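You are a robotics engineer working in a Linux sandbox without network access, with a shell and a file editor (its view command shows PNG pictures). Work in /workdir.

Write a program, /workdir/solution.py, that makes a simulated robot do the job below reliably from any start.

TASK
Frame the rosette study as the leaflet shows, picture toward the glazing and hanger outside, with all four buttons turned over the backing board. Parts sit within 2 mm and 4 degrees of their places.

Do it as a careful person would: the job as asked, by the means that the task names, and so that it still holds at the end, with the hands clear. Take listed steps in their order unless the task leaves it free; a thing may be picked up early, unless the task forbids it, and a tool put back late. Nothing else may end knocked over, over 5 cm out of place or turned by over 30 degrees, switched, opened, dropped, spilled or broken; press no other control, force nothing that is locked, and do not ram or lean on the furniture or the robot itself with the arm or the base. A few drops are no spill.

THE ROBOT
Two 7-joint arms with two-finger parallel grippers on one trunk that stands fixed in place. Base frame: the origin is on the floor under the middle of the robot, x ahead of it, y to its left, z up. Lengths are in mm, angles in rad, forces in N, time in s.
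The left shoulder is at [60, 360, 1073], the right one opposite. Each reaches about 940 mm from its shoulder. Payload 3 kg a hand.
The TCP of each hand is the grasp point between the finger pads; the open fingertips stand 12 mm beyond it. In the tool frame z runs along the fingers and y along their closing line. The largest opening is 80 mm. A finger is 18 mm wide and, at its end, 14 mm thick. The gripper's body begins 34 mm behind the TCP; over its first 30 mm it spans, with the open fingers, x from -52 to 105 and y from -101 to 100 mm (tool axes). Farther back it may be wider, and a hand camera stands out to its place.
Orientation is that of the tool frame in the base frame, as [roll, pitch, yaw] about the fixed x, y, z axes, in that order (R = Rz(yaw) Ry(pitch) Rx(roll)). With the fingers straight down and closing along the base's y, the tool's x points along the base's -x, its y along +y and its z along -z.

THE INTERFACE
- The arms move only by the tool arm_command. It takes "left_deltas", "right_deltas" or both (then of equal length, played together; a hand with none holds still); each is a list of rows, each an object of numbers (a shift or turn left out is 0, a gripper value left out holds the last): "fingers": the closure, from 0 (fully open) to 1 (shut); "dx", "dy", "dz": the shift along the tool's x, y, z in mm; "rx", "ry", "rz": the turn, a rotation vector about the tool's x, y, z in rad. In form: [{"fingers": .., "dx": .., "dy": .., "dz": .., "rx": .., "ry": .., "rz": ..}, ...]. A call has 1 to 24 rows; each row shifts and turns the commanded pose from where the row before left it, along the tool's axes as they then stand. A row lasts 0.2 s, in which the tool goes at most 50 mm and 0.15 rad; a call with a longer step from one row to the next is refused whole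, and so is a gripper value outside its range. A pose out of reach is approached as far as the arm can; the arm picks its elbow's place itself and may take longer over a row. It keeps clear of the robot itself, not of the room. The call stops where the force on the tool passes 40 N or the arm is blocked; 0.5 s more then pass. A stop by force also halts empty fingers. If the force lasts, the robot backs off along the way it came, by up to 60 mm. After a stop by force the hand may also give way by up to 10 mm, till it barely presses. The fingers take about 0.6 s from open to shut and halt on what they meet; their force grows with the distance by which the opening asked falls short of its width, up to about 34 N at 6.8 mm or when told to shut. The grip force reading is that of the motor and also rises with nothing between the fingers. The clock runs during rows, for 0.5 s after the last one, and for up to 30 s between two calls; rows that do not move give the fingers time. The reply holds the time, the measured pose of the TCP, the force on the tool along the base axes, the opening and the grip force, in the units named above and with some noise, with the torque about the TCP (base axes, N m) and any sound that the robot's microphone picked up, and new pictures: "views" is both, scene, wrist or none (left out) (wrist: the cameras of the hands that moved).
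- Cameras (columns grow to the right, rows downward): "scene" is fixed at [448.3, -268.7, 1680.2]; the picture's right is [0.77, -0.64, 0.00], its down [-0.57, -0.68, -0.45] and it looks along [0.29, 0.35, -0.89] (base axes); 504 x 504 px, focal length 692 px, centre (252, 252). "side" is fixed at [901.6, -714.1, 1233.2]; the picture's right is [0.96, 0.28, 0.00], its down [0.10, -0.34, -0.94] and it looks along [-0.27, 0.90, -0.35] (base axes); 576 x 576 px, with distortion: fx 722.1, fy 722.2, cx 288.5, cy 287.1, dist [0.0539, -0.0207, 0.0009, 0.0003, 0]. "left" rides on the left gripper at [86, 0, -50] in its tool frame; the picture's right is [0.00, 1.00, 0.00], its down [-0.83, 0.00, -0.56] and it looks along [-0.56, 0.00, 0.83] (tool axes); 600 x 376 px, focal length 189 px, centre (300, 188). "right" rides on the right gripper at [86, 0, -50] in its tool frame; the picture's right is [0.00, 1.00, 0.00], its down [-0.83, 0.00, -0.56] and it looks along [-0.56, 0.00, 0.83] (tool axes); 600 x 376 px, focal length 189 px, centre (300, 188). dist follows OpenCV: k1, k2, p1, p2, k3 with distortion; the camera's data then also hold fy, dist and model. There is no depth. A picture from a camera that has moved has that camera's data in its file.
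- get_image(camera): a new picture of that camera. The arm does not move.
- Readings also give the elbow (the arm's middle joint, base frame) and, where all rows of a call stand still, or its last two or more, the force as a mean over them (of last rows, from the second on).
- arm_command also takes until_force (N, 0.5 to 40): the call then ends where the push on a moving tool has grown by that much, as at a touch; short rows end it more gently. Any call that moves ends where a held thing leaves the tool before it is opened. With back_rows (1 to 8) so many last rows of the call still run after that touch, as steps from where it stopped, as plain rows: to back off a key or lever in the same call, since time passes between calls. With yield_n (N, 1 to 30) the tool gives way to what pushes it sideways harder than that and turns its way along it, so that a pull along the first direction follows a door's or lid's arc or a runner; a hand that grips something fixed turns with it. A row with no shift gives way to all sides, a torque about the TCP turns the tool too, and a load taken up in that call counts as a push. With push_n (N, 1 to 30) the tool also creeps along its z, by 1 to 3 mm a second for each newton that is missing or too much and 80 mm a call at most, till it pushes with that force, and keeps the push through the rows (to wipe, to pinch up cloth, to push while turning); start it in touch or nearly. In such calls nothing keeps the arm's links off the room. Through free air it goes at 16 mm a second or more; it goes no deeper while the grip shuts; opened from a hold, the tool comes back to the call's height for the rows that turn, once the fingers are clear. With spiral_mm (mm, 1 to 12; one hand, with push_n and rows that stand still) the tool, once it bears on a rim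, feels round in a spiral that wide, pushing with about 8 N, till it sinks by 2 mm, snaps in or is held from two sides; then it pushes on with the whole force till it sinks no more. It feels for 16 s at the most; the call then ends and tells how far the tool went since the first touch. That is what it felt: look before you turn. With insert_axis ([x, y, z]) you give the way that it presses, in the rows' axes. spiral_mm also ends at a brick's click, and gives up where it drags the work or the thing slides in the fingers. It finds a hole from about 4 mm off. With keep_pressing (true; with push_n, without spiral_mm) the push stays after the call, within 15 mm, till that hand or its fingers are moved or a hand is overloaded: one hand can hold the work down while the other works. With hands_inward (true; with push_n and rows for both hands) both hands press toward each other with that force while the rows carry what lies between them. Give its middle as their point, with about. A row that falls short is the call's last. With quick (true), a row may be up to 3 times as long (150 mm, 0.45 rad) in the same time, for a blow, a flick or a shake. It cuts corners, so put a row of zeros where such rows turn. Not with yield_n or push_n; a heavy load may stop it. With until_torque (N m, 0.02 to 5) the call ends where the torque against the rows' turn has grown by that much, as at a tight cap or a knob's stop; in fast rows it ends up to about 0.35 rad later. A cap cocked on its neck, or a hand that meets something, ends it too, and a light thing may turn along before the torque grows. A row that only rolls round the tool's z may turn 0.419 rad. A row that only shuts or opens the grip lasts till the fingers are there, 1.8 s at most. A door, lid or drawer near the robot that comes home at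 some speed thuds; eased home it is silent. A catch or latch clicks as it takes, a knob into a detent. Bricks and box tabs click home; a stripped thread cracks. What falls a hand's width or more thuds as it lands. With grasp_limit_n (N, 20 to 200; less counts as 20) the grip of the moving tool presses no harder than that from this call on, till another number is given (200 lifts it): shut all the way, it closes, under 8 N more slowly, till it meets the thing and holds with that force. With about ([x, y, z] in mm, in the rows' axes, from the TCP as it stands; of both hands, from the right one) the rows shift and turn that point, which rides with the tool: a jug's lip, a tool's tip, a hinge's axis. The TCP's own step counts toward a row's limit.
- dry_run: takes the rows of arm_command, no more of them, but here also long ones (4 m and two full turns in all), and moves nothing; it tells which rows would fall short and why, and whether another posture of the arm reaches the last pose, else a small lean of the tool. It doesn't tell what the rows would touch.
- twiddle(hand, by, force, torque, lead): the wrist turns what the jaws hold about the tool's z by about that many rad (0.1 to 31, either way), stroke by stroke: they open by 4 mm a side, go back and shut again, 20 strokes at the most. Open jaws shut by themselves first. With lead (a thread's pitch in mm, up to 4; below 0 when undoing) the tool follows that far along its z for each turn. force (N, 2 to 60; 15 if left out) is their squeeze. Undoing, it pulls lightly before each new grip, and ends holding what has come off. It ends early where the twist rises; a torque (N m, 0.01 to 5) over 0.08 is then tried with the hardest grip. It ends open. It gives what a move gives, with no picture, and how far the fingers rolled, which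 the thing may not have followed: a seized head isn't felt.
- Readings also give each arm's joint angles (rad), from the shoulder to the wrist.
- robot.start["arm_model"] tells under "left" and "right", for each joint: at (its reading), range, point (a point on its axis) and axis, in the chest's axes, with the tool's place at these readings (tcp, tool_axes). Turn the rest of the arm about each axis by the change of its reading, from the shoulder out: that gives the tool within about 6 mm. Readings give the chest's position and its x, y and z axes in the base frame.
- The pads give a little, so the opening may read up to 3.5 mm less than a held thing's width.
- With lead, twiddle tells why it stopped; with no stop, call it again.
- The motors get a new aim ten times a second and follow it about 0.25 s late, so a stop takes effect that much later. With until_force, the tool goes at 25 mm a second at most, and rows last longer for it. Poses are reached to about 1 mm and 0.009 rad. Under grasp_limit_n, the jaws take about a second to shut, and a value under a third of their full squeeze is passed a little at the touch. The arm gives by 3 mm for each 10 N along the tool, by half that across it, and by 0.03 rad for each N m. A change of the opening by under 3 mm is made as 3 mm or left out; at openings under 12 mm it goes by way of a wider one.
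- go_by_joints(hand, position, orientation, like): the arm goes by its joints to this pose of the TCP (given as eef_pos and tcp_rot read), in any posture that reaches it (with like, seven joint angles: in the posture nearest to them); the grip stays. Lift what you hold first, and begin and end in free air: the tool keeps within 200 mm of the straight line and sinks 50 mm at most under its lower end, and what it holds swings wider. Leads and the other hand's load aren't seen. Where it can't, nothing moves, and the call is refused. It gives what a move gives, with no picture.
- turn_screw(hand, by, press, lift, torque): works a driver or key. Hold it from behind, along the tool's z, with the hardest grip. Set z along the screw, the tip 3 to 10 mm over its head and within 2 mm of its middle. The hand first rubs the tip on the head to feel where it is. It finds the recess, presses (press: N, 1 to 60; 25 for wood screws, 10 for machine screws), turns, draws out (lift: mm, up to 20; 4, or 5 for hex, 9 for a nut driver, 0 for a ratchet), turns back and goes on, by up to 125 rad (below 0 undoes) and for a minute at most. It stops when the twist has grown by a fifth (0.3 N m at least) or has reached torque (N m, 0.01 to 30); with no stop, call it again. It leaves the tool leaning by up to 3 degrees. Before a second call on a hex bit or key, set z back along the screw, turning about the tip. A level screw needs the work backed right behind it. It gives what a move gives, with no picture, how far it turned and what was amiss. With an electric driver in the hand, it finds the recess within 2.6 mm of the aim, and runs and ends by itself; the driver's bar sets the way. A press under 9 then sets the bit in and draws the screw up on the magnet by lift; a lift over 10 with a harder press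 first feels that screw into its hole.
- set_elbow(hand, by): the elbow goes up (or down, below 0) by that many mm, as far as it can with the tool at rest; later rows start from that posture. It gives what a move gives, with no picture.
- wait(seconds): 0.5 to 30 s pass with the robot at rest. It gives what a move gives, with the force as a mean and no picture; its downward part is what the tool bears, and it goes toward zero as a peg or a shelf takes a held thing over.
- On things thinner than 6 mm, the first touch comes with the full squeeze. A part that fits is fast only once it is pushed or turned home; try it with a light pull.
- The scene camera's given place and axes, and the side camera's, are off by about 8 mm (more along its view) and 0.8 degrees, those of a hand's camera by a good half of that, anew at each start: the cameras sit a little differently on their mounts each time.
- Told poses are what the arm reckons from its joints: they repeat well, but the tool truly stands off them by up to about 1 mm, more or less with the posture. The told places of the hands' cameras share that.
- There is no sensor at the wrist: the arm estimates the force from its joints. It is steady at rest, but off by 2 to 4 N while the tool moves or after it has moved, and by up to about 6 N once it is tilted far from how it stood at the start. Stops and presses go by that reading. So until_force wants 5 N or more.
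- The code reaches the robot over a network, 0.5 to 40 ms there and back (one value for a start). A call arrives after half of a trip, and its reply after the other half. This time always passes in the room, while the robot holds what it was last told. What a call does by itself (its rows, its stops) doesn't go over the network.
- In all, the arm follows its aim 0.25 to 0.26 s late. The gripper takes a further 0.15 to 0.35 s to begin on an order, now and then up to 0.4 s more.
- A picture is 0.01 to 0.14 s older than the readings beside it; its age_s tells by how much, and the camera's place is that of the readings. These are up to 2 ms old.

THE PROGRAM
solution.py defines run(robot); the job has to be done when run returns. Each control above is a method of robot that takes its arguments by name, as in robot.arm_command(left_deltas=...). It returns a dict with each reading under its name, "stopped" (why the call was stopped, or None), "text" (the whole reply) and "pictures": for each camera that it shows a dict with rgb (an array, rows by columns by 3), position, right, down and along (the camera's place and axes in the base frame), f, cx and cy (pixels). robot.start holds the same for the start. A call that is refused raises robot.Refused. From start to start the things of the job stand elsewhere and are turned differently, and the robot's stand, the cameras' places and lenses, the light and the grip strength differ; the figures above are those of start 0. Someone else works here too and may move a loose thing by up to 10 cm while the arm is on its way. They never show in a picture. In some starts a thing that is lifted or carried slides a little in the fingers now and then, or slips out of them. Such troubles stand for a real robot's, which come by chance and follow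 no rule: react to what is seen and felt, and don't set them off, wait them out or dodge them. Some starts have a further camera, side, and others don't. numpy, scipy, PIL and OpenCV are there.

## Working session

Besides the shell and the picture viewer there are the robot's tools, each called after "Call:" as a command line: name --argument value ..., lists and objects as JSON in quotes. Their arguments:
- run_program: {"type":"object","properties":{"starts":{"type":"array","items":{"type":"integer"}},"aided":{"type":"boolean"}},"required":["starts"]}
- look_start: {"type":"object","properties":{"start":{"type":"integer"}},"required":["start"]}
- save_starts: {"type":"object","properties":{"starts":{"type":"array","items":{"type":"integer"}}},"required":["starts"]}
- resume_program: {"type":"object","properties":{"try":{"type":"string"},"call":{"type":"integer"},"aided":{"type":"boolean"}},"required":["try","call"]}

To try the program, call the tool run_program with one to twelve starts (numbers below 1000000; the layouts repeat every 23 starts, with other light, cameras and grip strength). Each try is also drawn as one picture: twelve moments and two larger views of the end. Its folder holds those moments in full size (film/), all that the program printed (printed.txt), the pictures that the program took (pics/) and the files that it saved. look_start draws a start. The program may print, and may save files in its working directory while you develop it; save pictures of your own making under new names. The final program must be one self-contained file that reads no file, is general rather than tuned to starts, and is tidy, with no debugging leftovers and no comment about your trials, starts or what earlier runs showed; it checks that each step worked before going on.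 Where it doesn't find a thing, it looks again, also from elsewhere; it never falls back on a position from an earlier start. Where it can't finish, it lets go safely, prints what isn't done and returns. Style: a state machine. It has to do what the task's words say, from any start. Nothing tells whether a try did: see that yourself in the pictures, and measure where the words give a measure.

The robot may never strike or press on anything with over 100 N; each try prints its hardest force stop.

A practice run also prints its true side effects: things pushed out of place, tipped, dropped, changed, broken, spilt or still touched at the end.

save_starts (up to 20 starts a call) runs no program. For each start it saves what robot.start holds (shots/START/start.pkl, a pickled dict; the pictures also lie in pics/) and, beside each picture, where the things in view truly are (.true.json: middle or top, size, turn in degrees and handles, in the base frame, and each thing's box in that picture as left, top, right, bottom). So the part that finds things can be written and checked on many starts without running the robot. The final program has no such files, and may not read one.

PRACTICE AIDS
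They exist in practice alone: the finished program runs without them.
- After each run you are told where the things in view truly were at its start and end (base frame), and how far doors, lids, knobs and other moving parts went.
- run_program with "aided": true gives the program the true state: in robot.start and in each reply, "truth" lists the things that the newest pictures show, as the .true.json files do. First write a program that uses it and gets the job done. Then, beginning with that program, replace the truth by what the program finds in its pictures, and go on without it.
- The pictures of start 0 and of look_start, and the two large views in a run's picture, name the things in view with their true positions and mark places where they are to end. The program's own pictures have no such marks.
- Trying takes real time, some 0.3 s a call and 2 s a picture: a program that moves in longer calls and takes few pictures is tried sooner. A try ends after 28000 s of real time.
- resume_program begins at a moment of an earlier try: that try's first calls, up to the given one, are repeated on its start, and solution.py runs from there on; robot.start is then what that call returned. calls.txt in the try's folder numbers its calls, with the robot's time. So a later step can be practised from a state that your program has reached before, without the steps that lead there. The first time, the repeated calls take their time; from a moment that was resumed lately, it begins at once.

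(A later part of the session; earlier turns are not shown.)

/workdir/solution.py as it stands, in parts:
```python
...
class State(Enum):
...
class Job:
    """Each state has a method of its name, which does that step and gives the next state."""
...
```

Call:
run_program --starts '[2012,2013,2014,2015,2016,2017,2018,2019,2020,2021,2022,2023]'

```text
start 2012: the program ran to its end; ended at 359 s after 234 calls; force stops 0; side effects: none; picture: runs/036_start2012/film.png
truly, at the start (base frame, mm): picture frame middle [489.0, -255.0, 769.0], turned -179.0 degrees; glazing pane middle [444.0, -521.0, 821.0], turned -123.0 degrees; window mount middle [475.0, -541.0, 821.0], turned -123.0 degrees; rosette study middle [504.0, -560.0, 821.0], turned -123.0 degrees; backing board middle [535.0, -580.0, 821.0], turned -123.0 degrees; front turn button middle [478.0, -190.0, 782.0], turned to 0.0 degrees (shut 0.0, open 90.0); left turn button middle [577.0, -243.0, 782.0], turned to 0.0 degrees (shut 0.0, open 90.0); right turn button middle [401.0, -267.0, 782.0], turned to 0.0 degrees (shut 0.0, open 90.0); back turn button middle [500.0, -321.0, 782.0], turned to 0.0 degrees (shut 0.0, open 90.0); framing leaflet middle [715.0, -256.0, 893.0], turned -90.0 degrees; brush drawer middle [546.0, -210.0, 648.0], slid to 0.0 (shut 0.0, open 300.0); framing rack middle [494.0, -553.0, 797.0], turned -123.0 degrees
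truly, at the end (base frame, mm): picture frame middle [494.0, -268.0, 769.0], turned -177.0 degrees; glazing pane middle [494.0, -268.0, 768.0], turned -176.0 degrees; window mount middle [494.0, -268.0, 771.0], turned -176.0 degrees; rosette study middle [494.0, -268.0, 773.0], turned -176.0 degrees; backing board middle [493.0, -268.0, 777.0], turned -176.0 degrees; back turn button middle [497.0, -324.0, 782.0], turned to 89.2 degrees (shut 0.0, open 90.0); front turn button middle [491.0, -212.0, 782.0], turned to 90.4 degrees (shut 0.0, open 90.0); right turn button middle [416.0, -273.0, 782.0], turned to 90.6 degrees (shut 0.0, open 90.0); left turn button middle [572.0, -263.0, 782.0], turned to 89.8 degrees (shut 0.0, open 90.0); framing leaflet middle [715.0, -256.0, 893.0], turned -90.0 degrees; brush drawer middle [546.0, -210.0, 648.0], slid to 0.0 (shut 0.0, open 300.0); framing rack middle [497.0, -556.0, 797.0], turned -125.0 degrees
truly, parts that move: front turn button turns from 0 (shut) to 90 (open) degrees: 0 at the start, 0 to 90.5 on the way, 90.4 at the end; left turn button turns from 0 (shut) to 90 (open) degrees: 0 at the start, 0 to 89.8 on the way, 89.8 at the end; right turn button turns from 0 (shut) to 90 (open) degrees: 0 at the start, 0 to 90.6 on the way, 90.6 at the end; back turn button turns from 0 (shut) to 90 (open) degrees: 0 at the start, 0 to 89.3 on the way, 89.2 at the end; brush drawer slides from 0 (shut) to 300 (open) mm: 0 at the start, 0 to 0 on the way, 0 at the end; mixing flap turns from 0 (shut) to 180 (open) degrees: 180 at the start, 180 to 180 on the way, 180 at the end

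start 2013: the program ran to its end; ended at 382 s after 254 calls; force stops 0; side effects: none; picture: runs/036_start2013/film.png
truly, at the start (base frame, mm): picture frame middle [652.0, 27.0, 769.0], turned -51.0 degrees; glazing pane middle [778.0, -169.0, 821.0], turned -62.0 degrees; window mount middle [811.0, -151.0, 821.0], turned -62.0 degrees; rosette study middle [842.0, -135.0, 821.0], turned -62.0 degrees; backing board middle [875.0, -118.0, 821.0], turned -62.0 degrees; framing leaflet middle [798.0, 206.0, 893.0], turned -46.0 degrees; left turn button middle [589.0, 89.0, 782.0], turned to 0.0 degrees (shut 0.0, open 90.0); back turn button middle [697.0, 76.0, 782.0], turned to 0.0 degrees (shut 0.0, open 90.0); front turn button middle [607.0, -22.0, 782.0], turned to 0.0 degrees (shut 0.0, open 90.0); right turn button middle [715.0, -35.0, 782.0], turned to 0.0 degrees (shut 0.0, open 90.0); brush drawer middle [640.0, 132.0, 648.0], slid to 0.0 (shut 0.0, open 300.0); framing rack middle [831.0, -141.0, 797.0], turned -62.0 degrees; pencil sketch middle [749.0, 538.0, 760.0], its own corners [[639.0, 555.0, 761.0], [743.0, 426.0, 761.0], [860.0, 521.0, 761.0], [756.0, 649.0, 761.0]], 100% lying open; round brush middle [959.0, 385.0, 764.0], turned 43.0 degrees
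truly, at the end (base frame, mm): picture frame middle [658.0, 32.0, 769.0], turned -51.0 degrees; glazing pane middle [659.0, 32.0, 768.0], turned -51.0 degrees; window mount middle [658.0, 31.0, 771.0], turned -51.0 degrees; rosette study middle [659.0, 31.0, 773.0], turned -51.0 degrees; backing board middle [658.0, 32.0, 777.0], turned -51.0 degrees; back turn button middle [701.0, 67.0, 782.0], turned to 89.9 degrees (shut 0.0, open 90.0); front turn button middle [614.0, -3.0, 782.0], turned to 89.6 degrees (shut 0.0, open 90.0); right turn button middle [707.0, -29.0, 782.0], turned to 89.8 degrees (shut 0.0, open 90.0); left turn button middle [609.0, 93.0, 782.0], turned to 90.1 degrees (shut 0.0, open 90.0); framing leaflet middle [798.0, 206.0, 893.0], turned -46.0 degrees; framing rack middle [833.0, -139.0, 797.0], turned -63.0 degrees; brush drawer middle [640.0, 132.0, 648.0], slid to 0.0 (shut 0.0, open 300.0); small watercolour block cover middle [458.0, 869.0, 872.0], turned to -0.0 degrees (shut 0.0, open 180.0)
truly, parts that move: left turn button turns from 0 (shut) to 90 (open) degrees: 0 at the start, 0 to 90.1 on the way, 90.1 at the end; back turn button turns from 0 (shut) to 90 (open) degrees: 0 at the start, 0 to 89.9 on the way, 89.9 at the end; front turn button turns from 0 (shut) to 90 (open) degrees: 0 at the start, 0 to 89.7 on the way, 89.6 at the end; right turn button turns from 0 (shut) to 90 (open) degrees: 0 at the start, 0 to 89.8 on the way, 89.8 at the end; brush drawer slides from 0 (shut) to 300 (open) mm: 0 at the start, 0 to 0 on the way, 0 at the end; small watercolour block cover turns from 0 (shut) to 180 (open) degrees: -0 at the start, -0 to -0 on the way, -0 at the end; mixing flap turns from 0 (shut) to 180 (open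) degrees: 180 at the start, 180 to 180 on the way, 180 at the end

start 2014: the program ran to its end; ended at 471 s after 324 calls; force stops 0; side effects: none; picture: runs/036_start2014/film.png
truly, at the start (base frame, mm): picture frame middle [634.0, 103.0, 769.0], turned -123.0 degrees; glazing pane middle [790.0, -117.0, 821.0], turned -31.0 degrees; window mount middle [809.0, -85.0, 821.0], turned -31.0 degrees; rosette study middle [826.0, -55.0, 821.0], turned -31.0 degrees; backing board middle [845.0, -23.0, 821.0], turned -31.0 degrees; front turn button middle [573.0, 131.0, 782.0], turned to 0.0 degrees (shut 0.0, open 90.0); left turn button middle [674.0, 182.0, 782.0], turned to 0.0 degrees (shut 0.0, open 90.0); framing leaflet middle [792.0, 277.0, 893.0], turned -44.0 degrees; back turn button middle [694.0, 76.0, 782.0], turned to 0.0 degrees (shut 0.0, open 90.0); right turn button middle [594.0, 24.0, 782.0], turned to 0.0 degrees (shut 0.0, open 90.0); brush drawer middle [640.0, 202.0, 648.0], slid to 0.0 (shut 0.0, open 300.0); framing rack middle [820.0, -66.0, 797.0], turned -31.0 degrees
truly, at the end (base frame, mm): picture frame middle [628.0, 112.0, 769.0], turned -120.0 degrees; glazing pane middle [628.0, 112.0, 768.0], turned 60.0 degrees; window mount middle [629.0, 112.0, 771.0], turned 60.0 degrees; rosette study middle [629.0, 112.0, 773.0], turned 60.0 degrees; backing board middle [629.0, 112.0, 777.0], turned 60.0 degrees; front turn button middle [580.0, 140.0, 782.0], turned to 90.6 degrees (shut 0.0, open 90.0); back turn button middle [677.0, 84.0, 782.0], turned to 88.9 degrees (shut 0.0, open 90.0); left turn button middle [668.0, 179.0, 782.0], turned to 90.9 degrees (shut 0.0, open 90.0); right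 turn button middle [589.0, 44.0, 782.0], turned to 90.7 degrees (shut 0.0, open 90.0); framing leaflet middle [792.0, 277.0, 893.0], turned -44.0 degrees; framing rack middle [820.0, -65.0, 797.0], turned -31.0 degrees; brush drawer middle [640.0, 202.0, 648.0], slid to 0.0 (shut 0.0, open 300.0)
truly, parts that move: front turn button turns from 0 (shut) to 90 (open) degrees: 0 at the start, 0 to 90.6 on the way, 90.6 at the end; left turn button turns from 0 (shut) to 90 (open) degrees: 0 at the start, 0 to 90.9 on the way, 90.9 at the end; back turn button turns from 0 (shut) to 90 (open) degrees: 0 at the start, 0 to 89.2 on the way, 88.9 at the end; right turn button turns from 0 (shut) to 90 (open) degrees: 0 at the start, 0 to 104.4 on the way, 90.7 at the end; brush drawer slides from 0 (shut) to 300 (open) mm: 0 at the start, 0 to 0 on the way, 0 at the end; mixing flap turns from 0 (shut) to 180 (open) degrees: 180 at the start, 180 to 180 on the way, 180 at the end

start 2015: the program ran to its end; ended at 367 s after 245 calls; force stops 0; side effects: none; picture: runs/036_start2015/film.png
truly, at the start (base frame, mm): picture frame middle [658.0, 21.0, 769.0], turned 53.0 degrees; glazing pane middle [802.0, -177.0, 821.0], turned -19.0 degrees; window mount middle [814.0, -142.0, 821.0], turned -19.0 degrees; rosette study middle [825.0, -109.0, 821.0], turned -19.0 degrees; backing board middle [838.0, -74.0, 821.0], turned -19.0 degrees; framing leaflet middle [765.0, 253.0, 893.0], turned -44.0 degrees; right turn button middle [703.0, 98.0, 782.0], turned to 0.0 degrees (shut 0.0, open 90.0); back turn button middle [600.0, 53.0, 782.0], turned to 0.0 degrees (shut 0.0, open 90.0); front turn button middle [717.0, -10.0, 782.0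], turned to 0.0 degrees (shut 0.0, open 90.0); left turn button middle [613.0, -55.0, 782.0], turned to 0.0 degrees (shut 0.0, open 90.0); brush drawer middle [605.0, 167.0, 648.0], slid to 0.0 (shut 0.0, open 300.0); framing rack middle [821.0, -121.0, 797.0], turned -19.0 degrees
truly, at the end (base frame, mm): picture frame middle [658.0, 25.0, 769.0], turned 55.0 degrees; glazing pane middle [658.0, 26.0, 768.0], turned 55.0 degrees; window mount middle [658.0, 25.0, 771.0], turned 55.0 degrees; rosette study middle [658.0, 25.0, 773.0], turned 55.0 degrees; backing board middle [659.0, 25.0, 777.0], turned 55.0 degrees; front turn button middle [704.0, -7.0, 782.0], turned to 89.7 degrees (shut 0.0, open 90.0); back turn button middle [612.0, 58.0, 782.0], turned to 90.2 degrees (shut 0.0, open 90.0); right turn button middle [703.0, 89.0, 782.0], turned to 90.1 degrees (shut 0.0, open 90.0); left turn button middle [614.0, -39.0, 782.0], turned to 88.4 degrees (shut 0.0, open 90.0); framing leaflet middle [765.0, 253.0, 893.0], turned -44.0 degrees; framing rack middle [822.0, -116.0, 797.0], turned -21.0 degrees; brush drawer middle [605.0, 167.0, 648.0], slid to 0.0 (shut 0.0, open 300.0); flower painting middle [1034.0, 87.0, 761.0], its own corners [[921.0, 90.0, 762.0], [1047.0, -22.0, 763.0], [1145.0, 85.0, 762.0], [1025.0, 198.0, 762.0]], 100% lying open
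truly, parts that move: right turn button turns from 0 (shut) to 90 (open) degrees: 0 at the start, 0 to 90.1 on the way, 90.1 at the end; back turn button turns from 0 (shut) to 90 (open) degrees: 0 at the start, 0 to 90.2 on the way, 90.2 at the end; front turn button turns from 0 (shut) to 90 (open) degrees: 0 at the start, 0 to 89.7 on the way, 89.7 at the end; left turn button turns from 0 (shut) to 90 (open) degrees: 0 at the start, 0 to 88.4 on the way, 88.4 at the end; brush drawer slides from 0 (shut) to 300 (open) mm: 0 at the start, 0 to 0 on the way, 0 at the end; mixing flap turns from 0 (shut) to 180 (open) degrees: 180 at the start, 180 to 180 on the way, 180 at the end

start 2016: the program ran to its end; ended at 445 s after 313 calls; force stops 0; side effects: none; picture: runs/036_start2016/film.png
truly, at the start (base frame, mm): picture frame middle [570.0, 173.0, 769.0], turned 34.0 degrees; glazing pane middle [735.0, -60.0, 821.0], turned -75.0 degrees; window mount middle [771.0, -50.0, 821.0], turned -75.0 degrees; rosette study middle [804.0, -41.0, 821.0], turned -75.0 degrees; backing board middle [840.0, -32.0, 821.0], turned -75.0 degrees; back turn button middle [525.0, 222.0, 782.0], turned to 0.0 degrees (shut 0.0, open 90.0); left turn button middle [503.0, 115.0, 782.0], turned to 0.0 degrees (shut 0.0, open 90.0); right turn button middle [637.0, 230.0, 782.0], turned to 0.0 degrees (shut 0.0, open 90.0); front turn button middle [616.0, 124.0, 782.0], turned to 0.0 degrees (shut 0.0, open 90.0); framing leaflet middle [756.0, 325.0, 893.0], turned -45.0 degrees; framing rack middle [792.0, -45.0, 797.0], turned -75.0 degrees
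truly, at the end (base frame, mm): picture frame middle [562.0, 186.0, 769.0], turned 35.0 degrees; glazing pane middle [561.0, 186.0, 768.0], turned 35.0 degrees; window mount middle [562.0, 185.0, 771.0], turned 34.0 degrees; rosette study middle [561.0, 186.0, 773.0], turned 34.0 degrees; backing board middle [561.0, 186.0, 777.0], turned 34.0 degrees; back turn button middle [530.0, 232.0, 782.0], turned to 89.4 degrees (shut 0.0, open 90.0); front turn button middle [594.0, 140.0, 782.0], turned to 91.0 degrees (shut 0.0, open 90.0); left turn button middle [498.0, 141.0, 782.0], turned to 89.6 degrees (shut 0.0, open 90.0); right turn button middle [626.0, 230.0, 782.0], turned to 91.2 degrees (shut 0.0, open 90.0); framing leaflet middle [756.0, 325.0, 893.0], turned -45.0 degrees; brush drawer middle [605.0, 238.0, 648.0], slid to 0.0 (shut 0.0, open 300.0); framing rack middle [790.0, -45.0, 797.0], turned -75.0 degrees
truly, parts that move: back turn button turns from 0 (shut) to 90 (open) degrees: 0 at the start, 0 to 89.4 on the way, 89.4 at the end; left turn button turns from 0 (shut) to 90 (open) degrees: 0 at the start, 0 to 89.6 on the way, 89.6 at the end; right turn button turns from 0 (shut) to 90 (open) degrees: 0 at the start, 0 to 91.2 on the way, 91.2 at the end; front turn button turns from 0 (shut) to 90 (open) degrees: 0 at the start, 0 to 93.3 on the way, 91 at the end; brush drawer slides from 0 (shut) to 300 (open) mm: 0 at the start, 0 to 0 on the way, 0 at the end; mixing flap turns from 0 (shut) to 180 (open) degrees: 180 at the start, 180 to 180 on the way, 180 at the end

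start 2017: the program ran to its end; ended at 337 s after 222 calls; force stops 0; side effects: none; picture: runs/036_start2017/film.png
truly, at the start (base frame, mm): picture frame middle [507.0, 163.0, 769.0], turned -88.0 degrees; glazing pane middle [497.0, -145.0, 821.0], turned -79.0 degrees; window mount middle [533.0, -137.0, 821.0], turned -79.0 degrees; rosette study middle [567.0, -131.0, 821.0], turned -79.0 degrees; backing board middle [603.0, -123.0, 821.0], turned -79.0 degrees; framing leaflet middle [762.0, 191.0, 893.0], turned -88.0 degrees; framing rack middle [555.0, -133.0, 797.0], turned -79.0 degrees; back turn button middle [572.0, 175.0, 782.0], turned to 0.0 degrees (shut 0.0, open 90.0); left turn button middle [494.0, 251.0, 782.0], turned to 0.0 degrees (shut 0.0, open 90.0); blank sheet middle [530.0, -360.0, 760.0], its own corners [[449.0, -283.0, 761.0], [461.0, -448.0, 761.0], [611.0, -437.0, 761.0], [599.0, -272.0, 761.0]], 100% lying open; front turn button middle [441.0, 151.0, 782.0], turned to 0.0 degrees (shut 0.0, open 90.0); right turn button middle [519.0, 75.0, 782.0], turned to 0.0 degrees (shut 0.0, open 90.0); paper towel middle [770.0, -295.0, 760.0], its own corners [[717.0, -214.0, 761.0], [690.0, -351.0, 760.0], [823.0, -377.0, 760.0], [849.0, -239.0, 761.0]], 100% lying open; mixing flap middle [790.0, -365.0, 772.0], turned to 180.0 degrees (shut 0.0, open 180.0); brush drawer middle [596.0, 240.0, 648.0], slid to 0.0 (shut 0.0, open 300.0); flower painting middle [843.0, -120.0, 761.0], its own corners [[764.0, -38.0, 762.0], [775.0, -206.0, 763.0], [920.0, -200.0, 762.0], [914.0, -35.0, 762.0]], 100% lying open
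truly, at the end (base frame, mm): picture frame middle [512.0, 160.0, 769.0], turned -84.0 degrees; glazing pane middle [512.0, 161.0, 768.0], turned -84.0 degrees; window mount middle [511.0, 161.0, 771.0], turned -84.0 degrees; rosette study middle [511.0, 159.0, 773.0], turned -84.0 degrees; backing board middle [511.0, 159.0, 777.0], turned -84.0 degrees; back turn button middle [568.0, 166.0, 782.0], turned to 89.3 degrees (shut 0.0, open 90.0); front turn button middle [456.0, 155.0, 782.0], turned to 90.3 degrees (shut 0.0, open 90.0); right turn button middle [520.0, 82.0, 782.0], turned to 89.2 degrees (shut 0.0, open 90.0); left turn button middle [504.0, 238.0, 782.0], turned to 91.0 degrees (shut 0.0, open 90.0); framing leaflet middle [762.0, 191.0, 893.0], turned -88.0 degrees; brush drawer middle [596.0, 240.0, 648.0], slid to 0.0 (shut 0.0, open 300.0); framing rack middle [559.0, -133.0, 797.0], turned -78.0 degrees
truly, parts that move: back turn button turns from 0 (shut) to 90 (open) degrees: 0 at the start, 0 to 89.3 on the way, 89.3 at the end; left turn button turns from 0 (shut) to 90 (open) degrees: 0 at the start, 0 to 91 on the way, 91 at the end; front turn button turns from 0 (shut) to 90 (open) degrees: 0 at the start, 0 to 90.3 on the way, 90.3 at the end; right turn button turns from 0 (shut) to 90 (open) degrees: 0 at the start, 0 to 89.2 on the way, 89.2 at the end; mixing flap turns from 0 (shut) to 180 (open) degrees: 180 at the start, 180 to 180 on the way, 180 at the end; brush drawer slides from 0 (shut) to 300 (open) mm: 0 at the start, 0 to 0 on the way, 0 at the end

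start 2018: the program ran to its end; ended at 400 s after 280 calls; force stops 0; side effects: none; picture: runs/036_start2018/film.png
truly, at the start (base frame, mm): picture frame middle [566.0, 183.0, 769.0], turned 99.0 degrees; glazing pane middle [757.0, -63.0, 821.0], turned -52.0 degrees; window mount middle [786.0, -39.0, 821.0], turned -52.0 degrees; rosette study middle [813.0, -18.0, 821.0], turned -52.0 degrees; backing board middle [843.0, 5.0, 821.0], turned -52.0 degrees; right turn button middle [543.0, 269.0, 782.0], turned to 0.0 degrees (shut 0.0, open 90.0); back turn button middle [503.0, 163.0, 782.0], turned to 0.0 degrees (shut 0.0, open 90.0); front turn button middle [630.0, 203.0, 782.0], turned to 0.0 degrees (shut 0.0, open 90.0); left turn button middle [590.0, 98.0, 782.0], turned to 0.0 degrees (shut 0.0, open 90.0); framing leaflet middle [756.0, 325.0, 893.0], turned -45.0 degrees; brush drawer middle [605.0, 238.0, 648.0], slid to 0.0 (shut 0.0, open 300.0); framing rack middle [804.0, -26.0, 797.0], turned -52.0 degrees
truly, at the end (base frame, mm): picture frame middle [558.0, 171.0, 769.0], turned 100.0 degrees; glazing pane middle [559.0, 172.0, 768.0], turned -80.0 degrees; window mount middle [559.0, 170.0, 771.0], turned -80.0 degrees; rosette study middle [559.0, 170.0, 773.0], turned -80.0 degrees; backing board middle [558.0, 170.0, 777.0], turned -80.0 degrees; back turn button middle [503.0, 161.0, 782.0], turned to 90.0 degrees (shut 0.0, open 90.0); front turn button middle [613.0, 180.0, 782.0], turned to 90.6 degrees (shut 0.0, open 90.0); left turn button middle [571.0, 94.0, 782.0], turned to 91.2 degrees (shut 0.0, open 90.0); right turn button middle [545.0, 248.0, 782.0], turned to 89.7 degrees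 (shut 0.0, open 90.0); framing leaflet middle [756.0, 325.0, 893.0], turned -45.0 degrees; brush drawer middle [605.0, 238.0, 648.0], slid to 0.0 (shut 0.0, open 300.0); framing rack middle [801.0, -29.0, 797.0], turned -50.0 degrees
truly, parts that move: right turn button turns from 0 (shut) to 90 (open) degrees: 0 at the start, 0 to 89.7 on the way, 89.7 at the end; back turn button turns from 0 (shut) to 90 (open) degrees: 0 at the start, 0 to 90.1 on the way, 90 at the end; front turn button turns from 0 (shut) to 90 (open) degrees: 0 at the start, 0 to 90.6 on the way, 90.6 at the end; left turn button turns from 0 (shut) to 90 (open) degrees: 0 at the start, 0 to 91.2 on the way, 91.2 at the end; brush drawer slides from 0 (shut) to 300 (open) mm: 0 at the start, 0 to 0 on the way, 0 at the end; mixing flap turns from 0 (shut) to 180 (open) degrees: 180 at the start, 180 to 180 on the way, 180 at the end
press: the glazing pane doesn't lie flat

start 2019: the program ran to its end; ended at 344 s after 230 calls; force stops 0; side effects: none; picture: runs/036_start2019/film.png
truly, at the start (base frame, mm): picture frame middle [580.0, -10.0, 769.0], turned 152.0 degrees; glazing pane middle [735.0, -247.0, 821.0], turned -27.0 degrees; window mount middle [752.0, -214.0, 821.0], turned -27.0 degrees; rosette study middle [768.0, -183.0, 821.0], turned -27.0 degrees; backing board middle [785.0, -150.0, 821.0], turned -27.0 degrees; framing leaflet middle [730.0, 151.0, 893.0], turned -45.0 degrees; front turn button middle [602.0, 53.0, 782.0], turned to 0.0 degrees (shut 0.0, open 90.0); right turn button middle [498.0, 22.0, 782.0], turned to 0.0 degrees (shut 0.0, open 90.0); left turn button middle [663.0, -42.0, 782.0], turned to 0.0 degrees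 (shut 0.0, open 90.0); back turn button middle [558.0, -73.0, 782.0], turned to 0.0 degrees (shut 0.0, open 90.0); brush drawer middle [570.0, 61.0, 648.0], slid to 0.0 (shut 0.0, open 300.0); pencil sketch middle [679.0, 467.0, 760.0], its own corners [[568.0, 484.0, 761.0], [672.0, 356.0, 761.0], [789.0, 450.0, 761.0], [685.0, 578.0, 761.0]], 100% lying open; round brush middle [888.0, 314.0, 764.0], turned 43.0 degrees; framing rack middle [762.0, -194.0, 797.0], turned -27.0 degrees
truly, at the end (base frame, mm): picture frame middle [581.0, -6.0, 769.0], turned 151.0 degrees; glazing pane middle [581.0, -6.0, 768.0], turned -29.0 degrees; window mount middle [581.0, -7.0, 771.0], turned -28.0 degrees; rosette study middle [581.0, -7.0, 773.0], turned -28.0 degrees; backing board middle [581.0, -7.0, 777.0], turned -28.0 degrees; back turn button middle [554.0, -56.0, 782.0], turned to 90.3 degrees (shut 0.0, open 90.0); front turn button middle [608.0, 43.0, 782.0], turned to 89.9 degrees (shut 0.0, open 90.0); left turn button middle [650.0, -44.0, 782.0], turned to 90.3 degrees (shut 0.0, open 90.0); right turn button middle [512.0, 31.0, 782.0], turned to 89.7 degrees (shut 0.0, open 90.0); framing leaflet middle [730.0, 151.0, 893.0], turned -45.0 degrees; framing rack middle [761.0, -195.0, 797.0], turned -27.0 degrees; brush drawer middle [570.0, 61.0, 648.0], slid to 0.0 (shut 0.0, open 300.0); small watercolour block cover middle [387.0, 798.0, 872.0], turned to -0.0 degrees (shut 0.0, open 180.0); small watercolour block middle [389.0, 799.0, 865.0], turned -53.0 degrees
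truly, parts that move: front turn button turns from 0 (shut) to 90 (open) degrees: 0 at the start, 0 to 89.9 on the way, 89.9 at the end; right turn button turns from 0 (shut) to 90 (open) degrees: 0 at the start, 0 to 89.7 on the way, 89.7 at the end; left turn button turns from 0 (shut) to 90 (open) degrees: 0 at the start, 0 to 90.4 on the way, 90.3 at the end; back turn button turns from 0 (shut) to 90 (open) degrees: 0 at the start, 0 to 90.3 on the way, 90.3 at the end; brush drawer slides from 0 (shut) to 300 (open) mm: 0 at the start, 0 to 0 on the way, 0 at the end; small watercolour block cover turns from 0 (shut) to 180 (open) degrees: -0 at the start, -0 to -0 on the way, -0 at the end

start 2020: the program ran to its end; ended at 414 s after 272 calls; force stops 0; side effects: none; picture: runs/036_start2020/film.png
truly, at the start (base frame, mm): picture frame middle [442.0, -304.0, 769.0], turned -94.0 degrees; glazing pane middle [381.0, -644.0, 821.0], turned -73.0 degrees; window mount middle [417.0, -633.0, 821.0], turned -73.0 degrees; rosette study middle [450.0, -623.0, 821.0], turned -73.0 degrees; backing board middle [486.0, -613.0, 821.0], turned -73.0 degrees; left turn button middle [438.0, -216.0, 782.0], turned to 0.0 degrees (shut 0.0, open 90.0); right turn button middle [447.0, -393.0, 782.0], turned to 0.0 degrees (shut 0.0, open 90.0); front turn button middle [376.0, -310.0, 782.0], turned to 0.0 degrees (shut 0.0, open 90.0); framing rack middle [438.0, -627.0, 797.0], turned -73.0 degrees; back turn button middle [508.0, -299.0, 782.0], turned to 0.0 degrees (shut 0.0, open 90.0); framing leaflet middle [665.0, -305.0, 893.0], turned -90.0 degrees
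truly, at the end (base frame, mm): picture frame middle [414.0, -305.0, 769.0], turned -93.0 degrees; glazing pane middle [414.0, -304.0, 768.0], turned 87.0 degrees; window mount middle [413.0, -304.0, 771.0], turned 87.0 degrees; rosette study middle [413.0, -305.0, 773.0], turned 87.0 degrees; backing board middle [413.0, -305.0, 777.0], turned 87.0 degrees; front turn button middle [358.0, -301.0, 782.0], turned to 89.8 degrees (shut 0.0, open 90.0); back turn button middle [470.0, -308.0, 782.0], turned to 89.9 degrees (shut 0.0, open 90.0); right turn button middle [410.0, -383.0, 782.0], turned to 89.8 degrees (shut 0.0, open 90.0); left turn button middle [419.0, -227.0, 782.0], turned to 90.4 degrees (shut 0.0, open 90.0); framing leaflet middle [665.0, -305.0, 893.0], turned -90.0 degrees; brush drawer middle [496.0, -260.0, 648.0], slid to 0.0 (shut 0.0, open 300.0); framing rack middle [439.0, -627.0, 797.0], turned -73.0 degrees
truly, parts that move: left turn button turns from 0 (shut) to 90 (open) degrees: 0 at the start, 0 to 90.4 on the way, 90.4 at the end; right turn button turns from 0 (shut) to 90 (open) degrees: 0 at the start, 0 to 89.8 on the way, 89.8 at the end; front turn button turns from 0 (shut) to 90 (open) degrees: 0 at the start, 0 to 89.8 on the way, 89.8 at the end; back turn button turns from 0 (shut) to 90 (open) degrees: 0 at the start, 0 to 89.9 on the way, 89.9 at the end; brush drawer slides from 0 (shut) to 300 (open) mm: 0 at the start, 0 to 0 on the way, 0 at the end; mixing flap turns from 0 (shut) to 180 (open) degrees: 180 at the start, 180 to 180 on the way, 180 at the end
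press: the glazing pane doesn't lie flat

start 2021: the program ran to its end; ended at 387 s after 245 calls; force stops 0; side effects: none; picture: runs/036_start2021/film.png
truly, at the start (base frame, mm): picture frame middle [623.0, 63.0, 769.0], turned -66.0 degrees; glazing pane middle [803.0, -182.0, 821.0], turned -41.0 degrees; window mount middle [828.0, -154.0, 821.0], turned -41.0 degrees; rosette study middle [851.0, -128.0, 821.0], turned -41.0 degrees; backing board middle [875.0, -100.0, 821.0], turned -41.0 degrees; framing leaflet middle [827.0, 184.0, 893.0], turned -45.0 degrees; left turn button middle [578.0, 140.0, 782.0], turned to 0.0 degrees (shut 0.0, open 90.0); back turn button middle [679.0, 99.0, 782.0], turned to 0.0 degrees (shut 0.0, open 90.0); front turn button middle [566.0, 27.0, 782.0], turned to 0.0 degrees (shut 0.0, open 90.0); right turn button middle [667.0, -13.0, 782.0], turned to 0.0 degrees (shut 0.0, open 90.0); pencil sketch middle [785.0, 502.0, 760.0], its own corners [[675.0, 519.0, 761.0], [779.0, 391.0, 761.0], [895.0, 485.0, 761.0], [791.0, 613.0, 761.0]], 100% lying open; sketching pencil middle [910.0, 419.0, 764.0], turned 49.0 degrees; framing rack middle [842.0, -138.0, 797.0], turned -41.0 degrees; brush drawer middle [676.0, 96.0, 648.0], slid to 0.0 (shut 0.0, open 300.0)
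truly, at the end (base frame, mm): picture frame middle [606.0, 40.0, 769.0], turned -66.0 degrees; glazing pane middle [606.0, 40.0, 768.0], turned 114.0 degrees; window mount middle [606.0, 40.0, 771.0], turned 113.0 degrees; rosette study middle [606.0, 40.0, 773.0], turned 113.0 degrees; backing board middle [606.0, 40.0, 777.0], turned 113.0 degrees; front turn button middle [555.0, 18.0, 782.0], turned to 90.3 degrees (shut 0.0, open 90.0); back turn button middle [657.0, 63.0, 782.0], turned to 89.6 degrees (shut 0.0, open 90.0); right turn button middle [637.0, -32.0, 782.0], turned to 90.8 degrees (shut 0.0, open 90.0); left turn button middle [575.0, 112.0, 782.0], turned to 90.6 degrees (shut 0.0, open 90.0); framing leaflet middle [827.0, 184.0, 893.0], turned -45.0 degrees; brush drawer middle [676.0, 96.0, 648.0], slid to 0.0 (shut 0.0, open 300.0); framing rack middle [843.0, -138.0, 797.0], turned -41.0 degrees
truly, parts that move: left turn button turns from 0 (shut) to 90 (open) degrees: 0 at the start, 0 to 90.6 on the way, 90.6 at the end; back turn button turns from 0 (shut) to 90 (open) degrees: 0 at the start, 0 to 89.6 on the way, 89.6 at the end; front turn button turns from 0 (shut) to 90 (open) degrees: 0 at the start, 0 to 90.3 on the way, 90.3 at the end; right turn button turns from 0 (shut) to 90 (open) degrees: 0 at the start, 0 to 90.8 on the way, 90.8 at the end; brush drawer slides from 0 (shut) to 300 (open) mm: 0 at the start, 0 to 0 on the way, 0 at the end; small watercolour block cover turns from 0 (shut) to 180 (open) degrees: -0 at the start, -0 to -0 on the way, -0 at the end

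start 2022: the program ran to its end; ended at 347 s after 232 calls; force stops 0; side effects: none; picture: runs/036_start2022/film.png
truly, at the start (base frame, mm): picture frame middle [633.0, 118.0, 769.0], turned 163.0 degrees; glazing pane middle [750.0, -79.0, 821.0], turned -63.0 degrees; window mount middle [783.0, -62.0, 821.0], turned -63.0 degrees; rosette study middle [814.0, -46.0, 821.0], turned -63.0 degrees; backing board middle [847.0, -29.0, 821.0], turned -63.0 degrees; right turn button middle [546.0, 135.0, 782.0], turned to 0.0 degrees (shut 0.0, open 90.0); front turn button middle [643.0, 184.0, 782.0], turned to 0.0 degrees (shut 0.0, open 90.0); framing leaflet middle [756.0, 325.0, 893.0], turned -45.0 degrees; back turn button middle [623.0, 52.0, 782.0], turned to 0.0 degrees (shut 0.0, open 90.0); left turn button middle [720.0, 102.0, 782.0], turned to 0.0 degrees (shut 0.0, open 90.0); framing rack middle [803.0, -52.0, 797.0], turned -63.0 degrees; brush drawer middle [605.0, 237.0, 648.0], slid to 0.0 (shut 0.0, open 300.0)
truly, at the end (base frame, mm): picture frame middle [629.0, 121.0, 769.0], turned 164.0 degrees; glazing pane middle [629.0, 121.0, 768.0], turned -16.0 degrees; window mount middle [628.0, 121.0, 771.0], turned -16.0 degrees; rosette study middle [629.0, 120.0, 773.0], turned -16.0 degrees; backing board middle [629.0, 120.0, 777.0], turned -16.0 degrees; back turn button middle [614.0, 67.0, 782.0], turned to 90.4 degrees (shut 0.0, open 90.0); front turn button middle [645.0, 175.0, 782.0], turned to 89.6 degrees (shut 0.0, open 90.0); right turn button middle [555.0, 143.0, 782.0], turned to 89.8 degrees (shut 0.0, open 90.0); left turn button middle [705.0, 99.0, 782.0], turned to 89.2 degrees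 (shut 0.0, open 90.0); framing leaflet middle [756.0, 325.0, 893.0], turned -45.0 degrees; framing rack middle [802.0, -51.0, 797.0], turned -62.0 degrees; brush drawer middle [605.0, 237.0, 648.0], slid to 0.0 (shut 0.0, open 300.0)
truly, parts that move: right turn button turns from 0 (shut) to 90 (open) degrees: 0 at the start, 0 to 89.8 on the way, 89.8 at the end; front turn button turns from 0 (shut) to 90 (open) degrees: 0 at the start, 0 to 89.6 on the way, 89.6 at the end; back turn button turns from 0 (shut) to 90 (open) degrees: 0 at the start, 0 to 90.4 on the way, 90.4 at the end; left turn button turns from 0 (shut) to 90 (open) degrees: 0 at the start, 0 to 89.2 on the way, 89.2 at the end; brush drawer slides from 0 (shut) to 300 (open) mm: 0 at the start, 0 to 0 on the way, 0 at the end; mixing flap turns from 0 (shut) to 180 (open) degrees: 180 at the start, 180 to 180 on the way, 180 at the end

start 2023: the program ran to its end; ended at 395 s after 248 calls; force stops 0; side effects: none; picture: runs/036_start2023/film.png
truly, at the start (base frame, mm): picture frame middle [736.0, 130.0, 769.0], turned -112.0 degrees; glazing pane middle [710.0, -114.0, 821.0], turned -105.0 degrees; window mount middle [746.0, -123.0, 821.0], turned -105.0 degrees; rosette study middle [780.0, -132.0, 821.0], turned -105.0 degrees; backing board middle [815.0, -142.0, 821.0], turned -105.0 degrees; front turn button middle [671.0, 145.0, 782.0], turned to 0.0 degrees (shut 0.0, open 90.0); left turn button middle [760.0, 215.0, 782.0], turned to 0.0 degrees (shut 0.0, open 90.0); right turn button middle [713.0, 44.0, 782.0], turned to 0.0 degrees (shut 0.0, open 90.0); blank sheet middle [730.0, -360.0, 760.0], its own corners [[649.0, -283.0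, 761.0], [661.0, -448.0, 761.0], [810.0, -437.0, 761.0], [799.0, -273.0, 761.0]], 100% lying open; framing rack middle [768.0, -129.0, 797.0], turned -105.0 degrees; back turn button middle [801.0, 115.0, 782.0], turned to 0.0 degrees (shut 0.0, open 90.0)
truly, at the end (base frame, mm): picture frame middle [735.0, 128.0, 769.0], turned -112.0 degrees; glazing pane middle [736.0, 128.0, 768.0], turned -112.0 degrees; window mount middle [736.0, 127.0, 771.0], turned -112.0 degrees; rosette study middle [736.0, 127.0, 773.0], turned -112.0 degrees; backing board middle [736.0, 127.0, 777.0], turned -112.0 degrees; back turn button middle [787.0, 107.0, 782.0], turned to 90.2 degrees (shut 0.0, open 90.0); front turn button middle [683.0, 149.0, 782.0], turned to 90.1 degrees (shut 0.0, open 90.0); right turn button middle [706.0, 56.0, 782.0], turned to 89.7 degrees (shut 0.0, open 90.0); left turn button middle [765.0, 201.0, 782.0], turned to 90.7 degrees (shut 0.0, open 90.0); framing leaflet middle [965.0, 195.0, 893.0], turned -90.0 degrees; framing rack middle [772.0, -130.0, 797.0], turned -104.0 degrees; brush drawer middle [796.0, 240.0, 648.0], slid to 0.0 (shut 0.0, open 300.0); flower painting middle [1043.0, -120.0, 761.0], its own corners [[964.0, -38.0, 762.0], [975.0, -207.0, 763.0], [1120.0, -200.0, 762.0], [1114.0, -35.0, 762.0]], 100% lying open
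truly, parts that move: front turn button turns from 0 (shut) to 90 (open) degrees: 0 at the start, 0 to 90.1 on the way, 90.1 at the end; left turn button turns from 0 (shut) to 90 (open) degrees: 0 at the start, 0 to 90.7 on the way, 90.7 at the end; right turn button turns from 0 (shut) to 90 (open) degrees: 0 at the start, 0 to 89.7 on the way, 89.7 at the end; back turn button turns from 0 (shut) to 90 (open) degrees: 0 at the start, 0 to 90.2 on the way, 90.2 at the end; brush drawer slides from 0 (shut) to 300 (open) mm: 0 at the start, 0 to 0 on the way, 0 at the end; mixing flap turns from 0 (shut) to 180 (open) degrees: 180 at the start, 180 to 180 on the way, 180 at the end
```

```bash
cd /workdir; for s in 2018 2020; do ls runs/036_start$s | tr '\n' ' '; cat runs/036_start$s/printed.txt; ls runs/036_start$s/pics | grep png | head -24 | tr '\n' ' '; echo; sed -n 18,85p runs/036_start$s/calls.txt | cut -c1-70 | tr '\n' ';' | cut -c1-1500; echo; done
```

```text
calls.txt film film.png pics printed.txt solution.py press: the glazing pane doesn't lie flat
000_left.png 000_right.png 000_scene.png 000_side.png 001_scene.png 002_left.png 003_right.png 010_left.png 014_left.png 017_left.png 021_left.png 026_left.png 030_left.png 038_left.png 047_left.png 056_left.png 067_left.png 069_left.png 073_left.png 076_left.png 089_left.png 091_left.png 095_left.png 097_left.png 
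18 28.6 s get_image;19 33.5 s dry_run;20 37.7 s arm_command;21 39.0 s arm_command;22 39.0 s get_image;23 40.5 s dry_run;24 41.6 s arm_command;25 42.4 s arm_command;26 42.4 s get_image;27 46.5 s arm_command;28 47.6 s arm_command;29 49.1 s arm_command;30 49.2 s dry_run;31 51.6 s arm_command;32 51.6 s get_image;33 53.6 s arm_command;34 54.5 s arm_command;35 55.4 s arm_command;36 58.1 s arm_command;37 59.1 s arm_command;38 60.2 s arm_command;39 61.7 s arm_command;40 61.7 s get_image;41 66.4 s arm_command;42 69.2 s arm_command;43 70.5 s arm_command;44 70.5 s dry_run;45 71.6 s arm_command;46 72.7 s arm_command;47 72.7 s get_image;48 75.2 s arm_command;49 77.0 s arm_command;50 78.2 s arm_command;51 79.4 s arm_command;52 80.3 s arm_command;53 82.1 s arm_command;54 82.1 s dry_run;55 85.2 s arm_command;56 85.2 s get_image;57 86.3 s arm_command;58 86.3 s get_image;59 87.4 s dry_run;60 91.9 s arm_command;61 91.9 s get_image;62 92.6 s arm_command;63 92.6 s get_image;64 98.1 s dry_run;65 102.7 s arm_command;66 103.8 s arm_command;67 105.1 s arm_command;68 106.8 s arm_command;69 108.0 s arm_command;70 109.3 s arm_command;71 109.3 s dry_run;72 110.8 s arm_command;73 110.8 s get_image;74 112.0 s arm_command;75 112.0 s get_image;76 112.8 s dry_run;77 117.3 s arm_command;78 117.4 s get_image;79 118.1 s arm_command;80 118.1 s get_image;81 119.9 s dry_run;82 122.2 s arm_command;83 123.3 s arm_command;84 123.4 s get_image;85 125.8 s arm_command;

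calls.txt film film.png pics printed.txt solution.py press: the glazing pane doesn't lie flat
000_left.png 000_right.png 000_scene.png 000_side.png 001_scene.png 002_left.png 003_right.png 011_right.png 014_right.png 018_right.png 021_right.png 028_right.png 039_right.png 049_right.png 058_right.png 069_right.png 071_right.png 075_right.png 077_right.png 090_right.png 092_right.png 096_right.png 098_right.png 102_right.png 
18 31.9 s get_image;19 37.1 s dry_run;20 42.5 s arm_command;21 44.8 s arm_command;22 46.4 s arm_command;23 46.4 s get_image;24 50.4 s arm_command;25 51.4 s arm_command;26 52.3 s arm_command;27 53.5 s arm_command;28 55.0 s arm_command;29 55.0 s dry_run;30 60.4 s arm_command;31 63.1 s arm_command;32 63.2 s get_image;33 65.1 s arm_command;34 66.0 s arm_command;35 67.0 s arm_command;36 69.4 s arm_command;37 70.6 s arm_command;38 71.7 s arm_command;39 73.2 s arm_command;40 73.3 s get_image;41 77.5 s arm_command;42 80.3 s arm_command;43 81.6 s arm_command;44 81.7 s dry_run;45 82.8 s arm_command;46 83.9 s arm_command;47 84.0 s get_image;48 86.4 s arm_command;49 87.9 s arm_command;50 89.0 s arm_command;51 90.0 s arm_command;52 90.9 s arm_command;53 92.6 s arm_command;54 92.7 s dry_run;55 96.2 s arm_command;56 96.2 s get_image;57 97.4 s arm_command;58 97.4 s get_image;59 98.3 s dry_run;60 102.9 s arm_command;61 102.9 s get_image;62 103.7 s arm_command;63 103.7 s get_image;64 109.2 s dry_run;65 111.2 s arm_command;66 112.3 s arm_command;67 113.6 s arm_command;68 115.6 s arm_command;69 117.1 s arm_command;70 118.5 s arm_command;71 118.5 s dry_run;72 122.1 s arm_command;73 122.1 s get_image;74 123.2 s arm_command;75 123.3 s get_image;76 124.2 s dry_run;77 128.8 s arm_command;78 128.8 s get_image;79 129.5 s arm_command;80 129.6 s get_image;81 131.4 s dry_run;82 133.4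 s arm_command;83 134.5 s arm_command;84 134.5 s get_image;85 136.6 s arm_command;
```

View /workdir/runs/036_start2018/film.png

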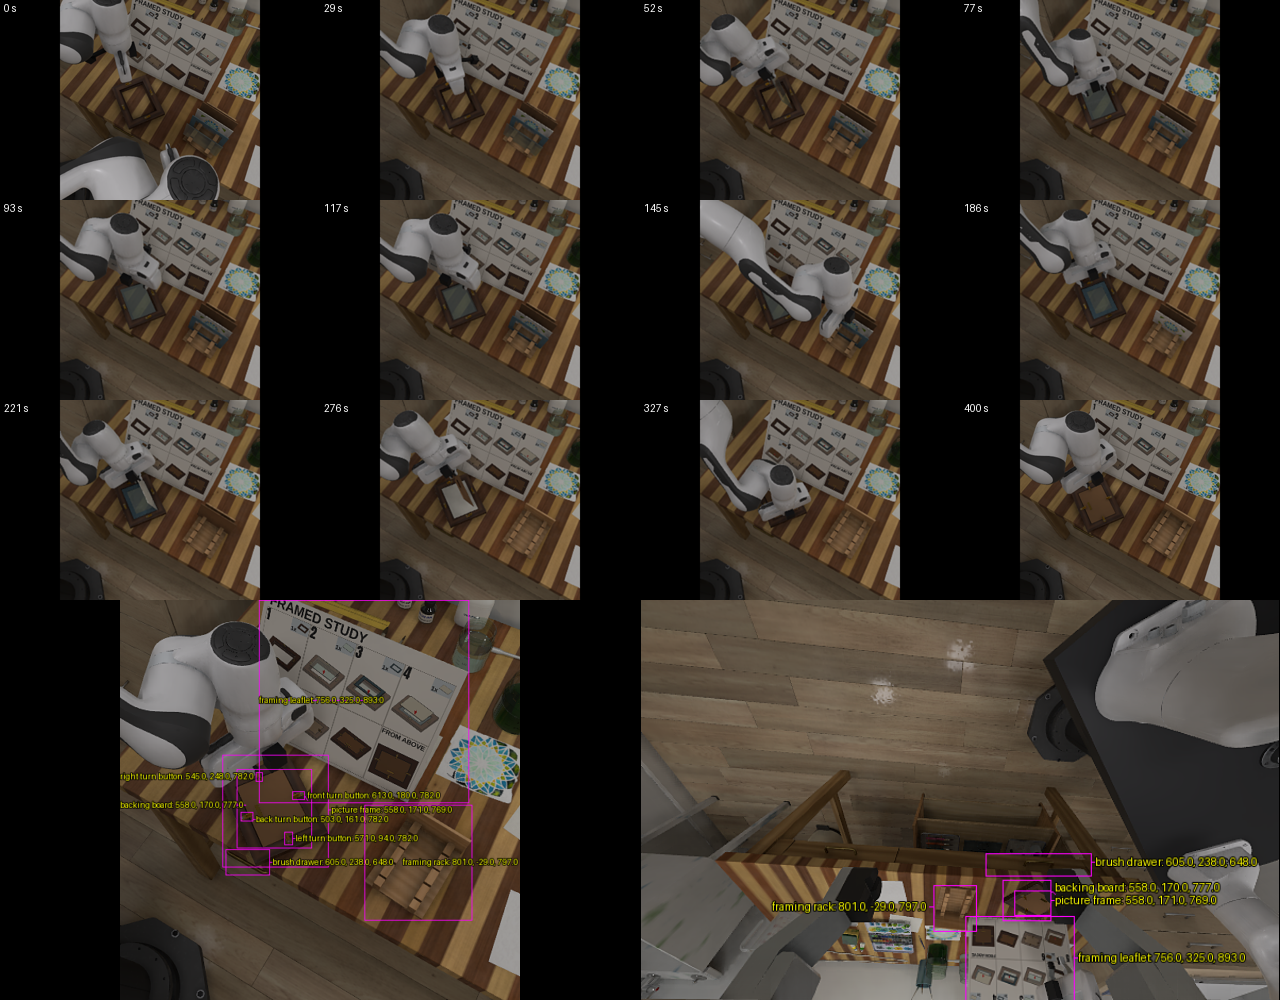

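```bash
cd /workdir && cat > first.py <<'E'
"""practice hook: only the first sheet"""
import dev
def hook(P,D):
    choose=P.Job.choose
    P.Job.choose=lambda j: P.State.FINISH if j.frame.sheets else choose(j)
def run(robot): dev.run(robot,hook)
E
printf "import sys; sys.path.insert(0,'/workdir')\nfrom first import run\n" > solution.py
```

```text
(no output)
```

Call:
run_program --starts '[2018,2020]' --aided true

```text
start 2018: the program ran to its end; ended at 85 s after 53 calls; force stops 0; side effects: none; picture: runs/037_start2018/film.png
truly, at the start (base frame, mm): picture frame middle [566.0, 183.0, 769.0], turned 99.0 degrees; glazing pane middle [757.0, -63.0, 821.0], turned -52.0 degrees; window mount middle [786.0, -39.0, 821.0], turned -52.0 degrees; rosette study middle [813.0, -18.0, 821.0], turned -52.0 degrees; backing board middle [843.0, 5.0, 821.0], turned -52.0 degrees; right turn button middle [543.0, 269.0, 782.0], turned to 0.0 degrees (shut 0.0, open 90.0); back turn button middle [503.0, 163.0, 782.0], turned to 0.0 degrees (shut 0.0, open 90.0); front turn button middle [630.0, 203.0, 782.0], turned to 0.0 degrees (shut 0.0, open 90.0); left turn button middle [590.0, 98.0, 782.0], turned to 0.0 degrees (shut 0.0, open 90.0); framing leaflet middle [756.0, 325.0, 893.0], turned -45.0 degrees; brush drawer middle [605.0, 238.0, 648.0], slid to 0.0 (shut 0.0, open 300.0); framing rack middle [804.0, -26.0, 797.0], turned -52.0 degrees
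truly, at the end (base frame, mm): picture frame middle [568.0, 184.0, 769.0], turned 98.0 degrees; glazing pane middle [569.0, 183.0, 768.0], turned -82.0 degrees; window mount middle [786.0, -40.0, 821.0], turned -52.0 degrees; rosette study middle [810.0, -21.0, 821.0], turned -52.0 degrees; backing board middle [839.0, 2.0, 821.0], turned -52.0 degrees; left turn button middle [591.0, 98.0, 782.0], turned to 0.0 degrees (shut 0.0, open 90.0); back turn button middle [504.0, 164.0, 782.0], turned to 0.0 degrees (shut 0.0, open 90.0); front turn button middle [632.0, 203.0, 782.0], turned to 0.0 degrees (shut 0.0, open 90.0); right turn button middle [545.0, 269.0, 782.0], turned to 0.0 degrees (shut 0.0, open 90.0); framing leaflet middle [756.0, 325.0, 893.0], turned -45.0 degrees; brush drawer middle [605.0, 238.0, 648.0], slid to 0.0 (shut 0.0, open 300.0); framing rack middle [803.0, -26.0, 797.0], turned -52.0 degrees
truly, parts that move: right turn button turns from 0 (shut) to 90 (open) degrees: 0 at the start, 0 to 0 on the way, 0 at the end; back turn button turns from 0 (shut) to 90 (open) degrees: 0 at the start, 0 to 0 on the way, 0 at the end; front turn button turns from 0 (shut) to 90 (open) degrees: 0 at the start, 0 to 0 on the way, 0 at the end; left turn button turns from 0 (shut) to 90 (open) degrees: 0 at the start, 0 to 0 on the way, 0 at the end; brush drawer slides from 0 (shut) to 300 (open) mm: 0 at the start, 0 to 0 on the way, 0 at the end
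Not done: the window mount isn't in the frame.
Not done: the rosette study isn't in the frame.
Not done: the backing board isn't in the frame.
Not done: 4 of the buttons aren't turned.

start 2020: the program ran to its end; ended at 149 s after 93 calls; force stops 0; side effects: none; picture: runs/037_start2020/film.png
truly, at the start (base frame, mm): picture frame middle [442.0, -304.0, 769.0], turned -94.0 degrees; glazing pane middle [381.0, -644.0, 821.0], turned -73.0 degrees; window mount middle [417.0, -633.0, 821.0], turned -73.0 degrees; rosette study middle [450.0, -623.0, 821.0], turned -73.0 degrees; backing board middle [486.0, -613.0, 821.0], turned -73.0 degrees; left turn button middle [438.0, -216.0, 782.0], turned to 0.0 degrees (shut 0.0, open 90.0); right turn button middle [447.0, -393.0, 782.0], turned to 0.0 degrees (shut 0.0, open 90.0); front turn button middle [376.0, -310.0, 782.0], turned to 0.0 degrees (shut 0.0, open 90.0); framing rack middle [438.0, -627.0, 797.0], turned -73.0 degrees; back turn button middle [508.0, -299.0, 782.0], turned to 0.0 degrees (shut 0.0, open 90.0); framing leaflet middle [665.0, -305.0, 893.0], turned -90.0 degrees
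truly, at the end (base frame, mm): picture frame middle [438.0, -304.0, 769.0], turned -94.0 degrees; glazing pane middle [437.0, -304.0, 768.0], turned 86.0 degrees; window mount middle [417.0, -634.0, 821.0], turned -73.0 degrees; rosette study middle [450.0, -623.0, 821.0], turned -73.0 degrees; backing board middle [485.0, -613.0, 821.0], turned -73.0 degrees; left turn button middle [435.0, -215.0, 782.0], turned to 0.0 degrees (shut 0.0, open 90.0); back turn button middle [504.0, -299.0, 782.0], turned to 0.0 degrees (shut 0.0, open 90.0); front turn button middle [371.0, -309.0, 782.0], turned to 0.0 degrees (shut 0.0, open 90.0); right turn button middle [441.0, -392.0, 782.0], turned to 0.0 degrees (shut 0.0, open 90.0); framing leaflet middle [665.0, -305.0, 893.0], turned -90.0 degrees; brush drawer middle [496.0, -260.0, 648.0], slid to 0.0 (shut 0.0, open 300.0); framing rack middle [438.0, -627.0, 797.0], turned -73.0 degrees
truly, parts that move: left turn button turns from 0 (shut) to 90 (open) degrees: 0 at the start, 0 to 0 on the way, 0 at the end; right turn button turns from 0 (shut) to 90 (open) degrees: 0 at the start, 0 to 0 on the way, 0 at the end; front turn button turns from 0 (shut) to 90 (open) degrees: 0 at the start, 0 to 0 on the way, 0 at the end; back turn button turns from 0 (shut) to 90 (open) degrees: 0 at the start, 0 to 0 on the way, 0 at the end; brush drawer slides from 0 (shut) to 300 (open) mm: 0 at the start, 0 to 0 on the way, 0 at the end; mixing flap turns from 0 (shut) to 180 (open) degrees: 180 at the start, 180 to 180 on the way, 180 at the end
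press: the glazing pane doesn't lie flat
Not done: the window mount isn't in the frame.
Not done: the rosette study isn't in the frame.
Not done: the backing board isn't in the frame.
Not done: 4 of the buttons aren't turned.
```

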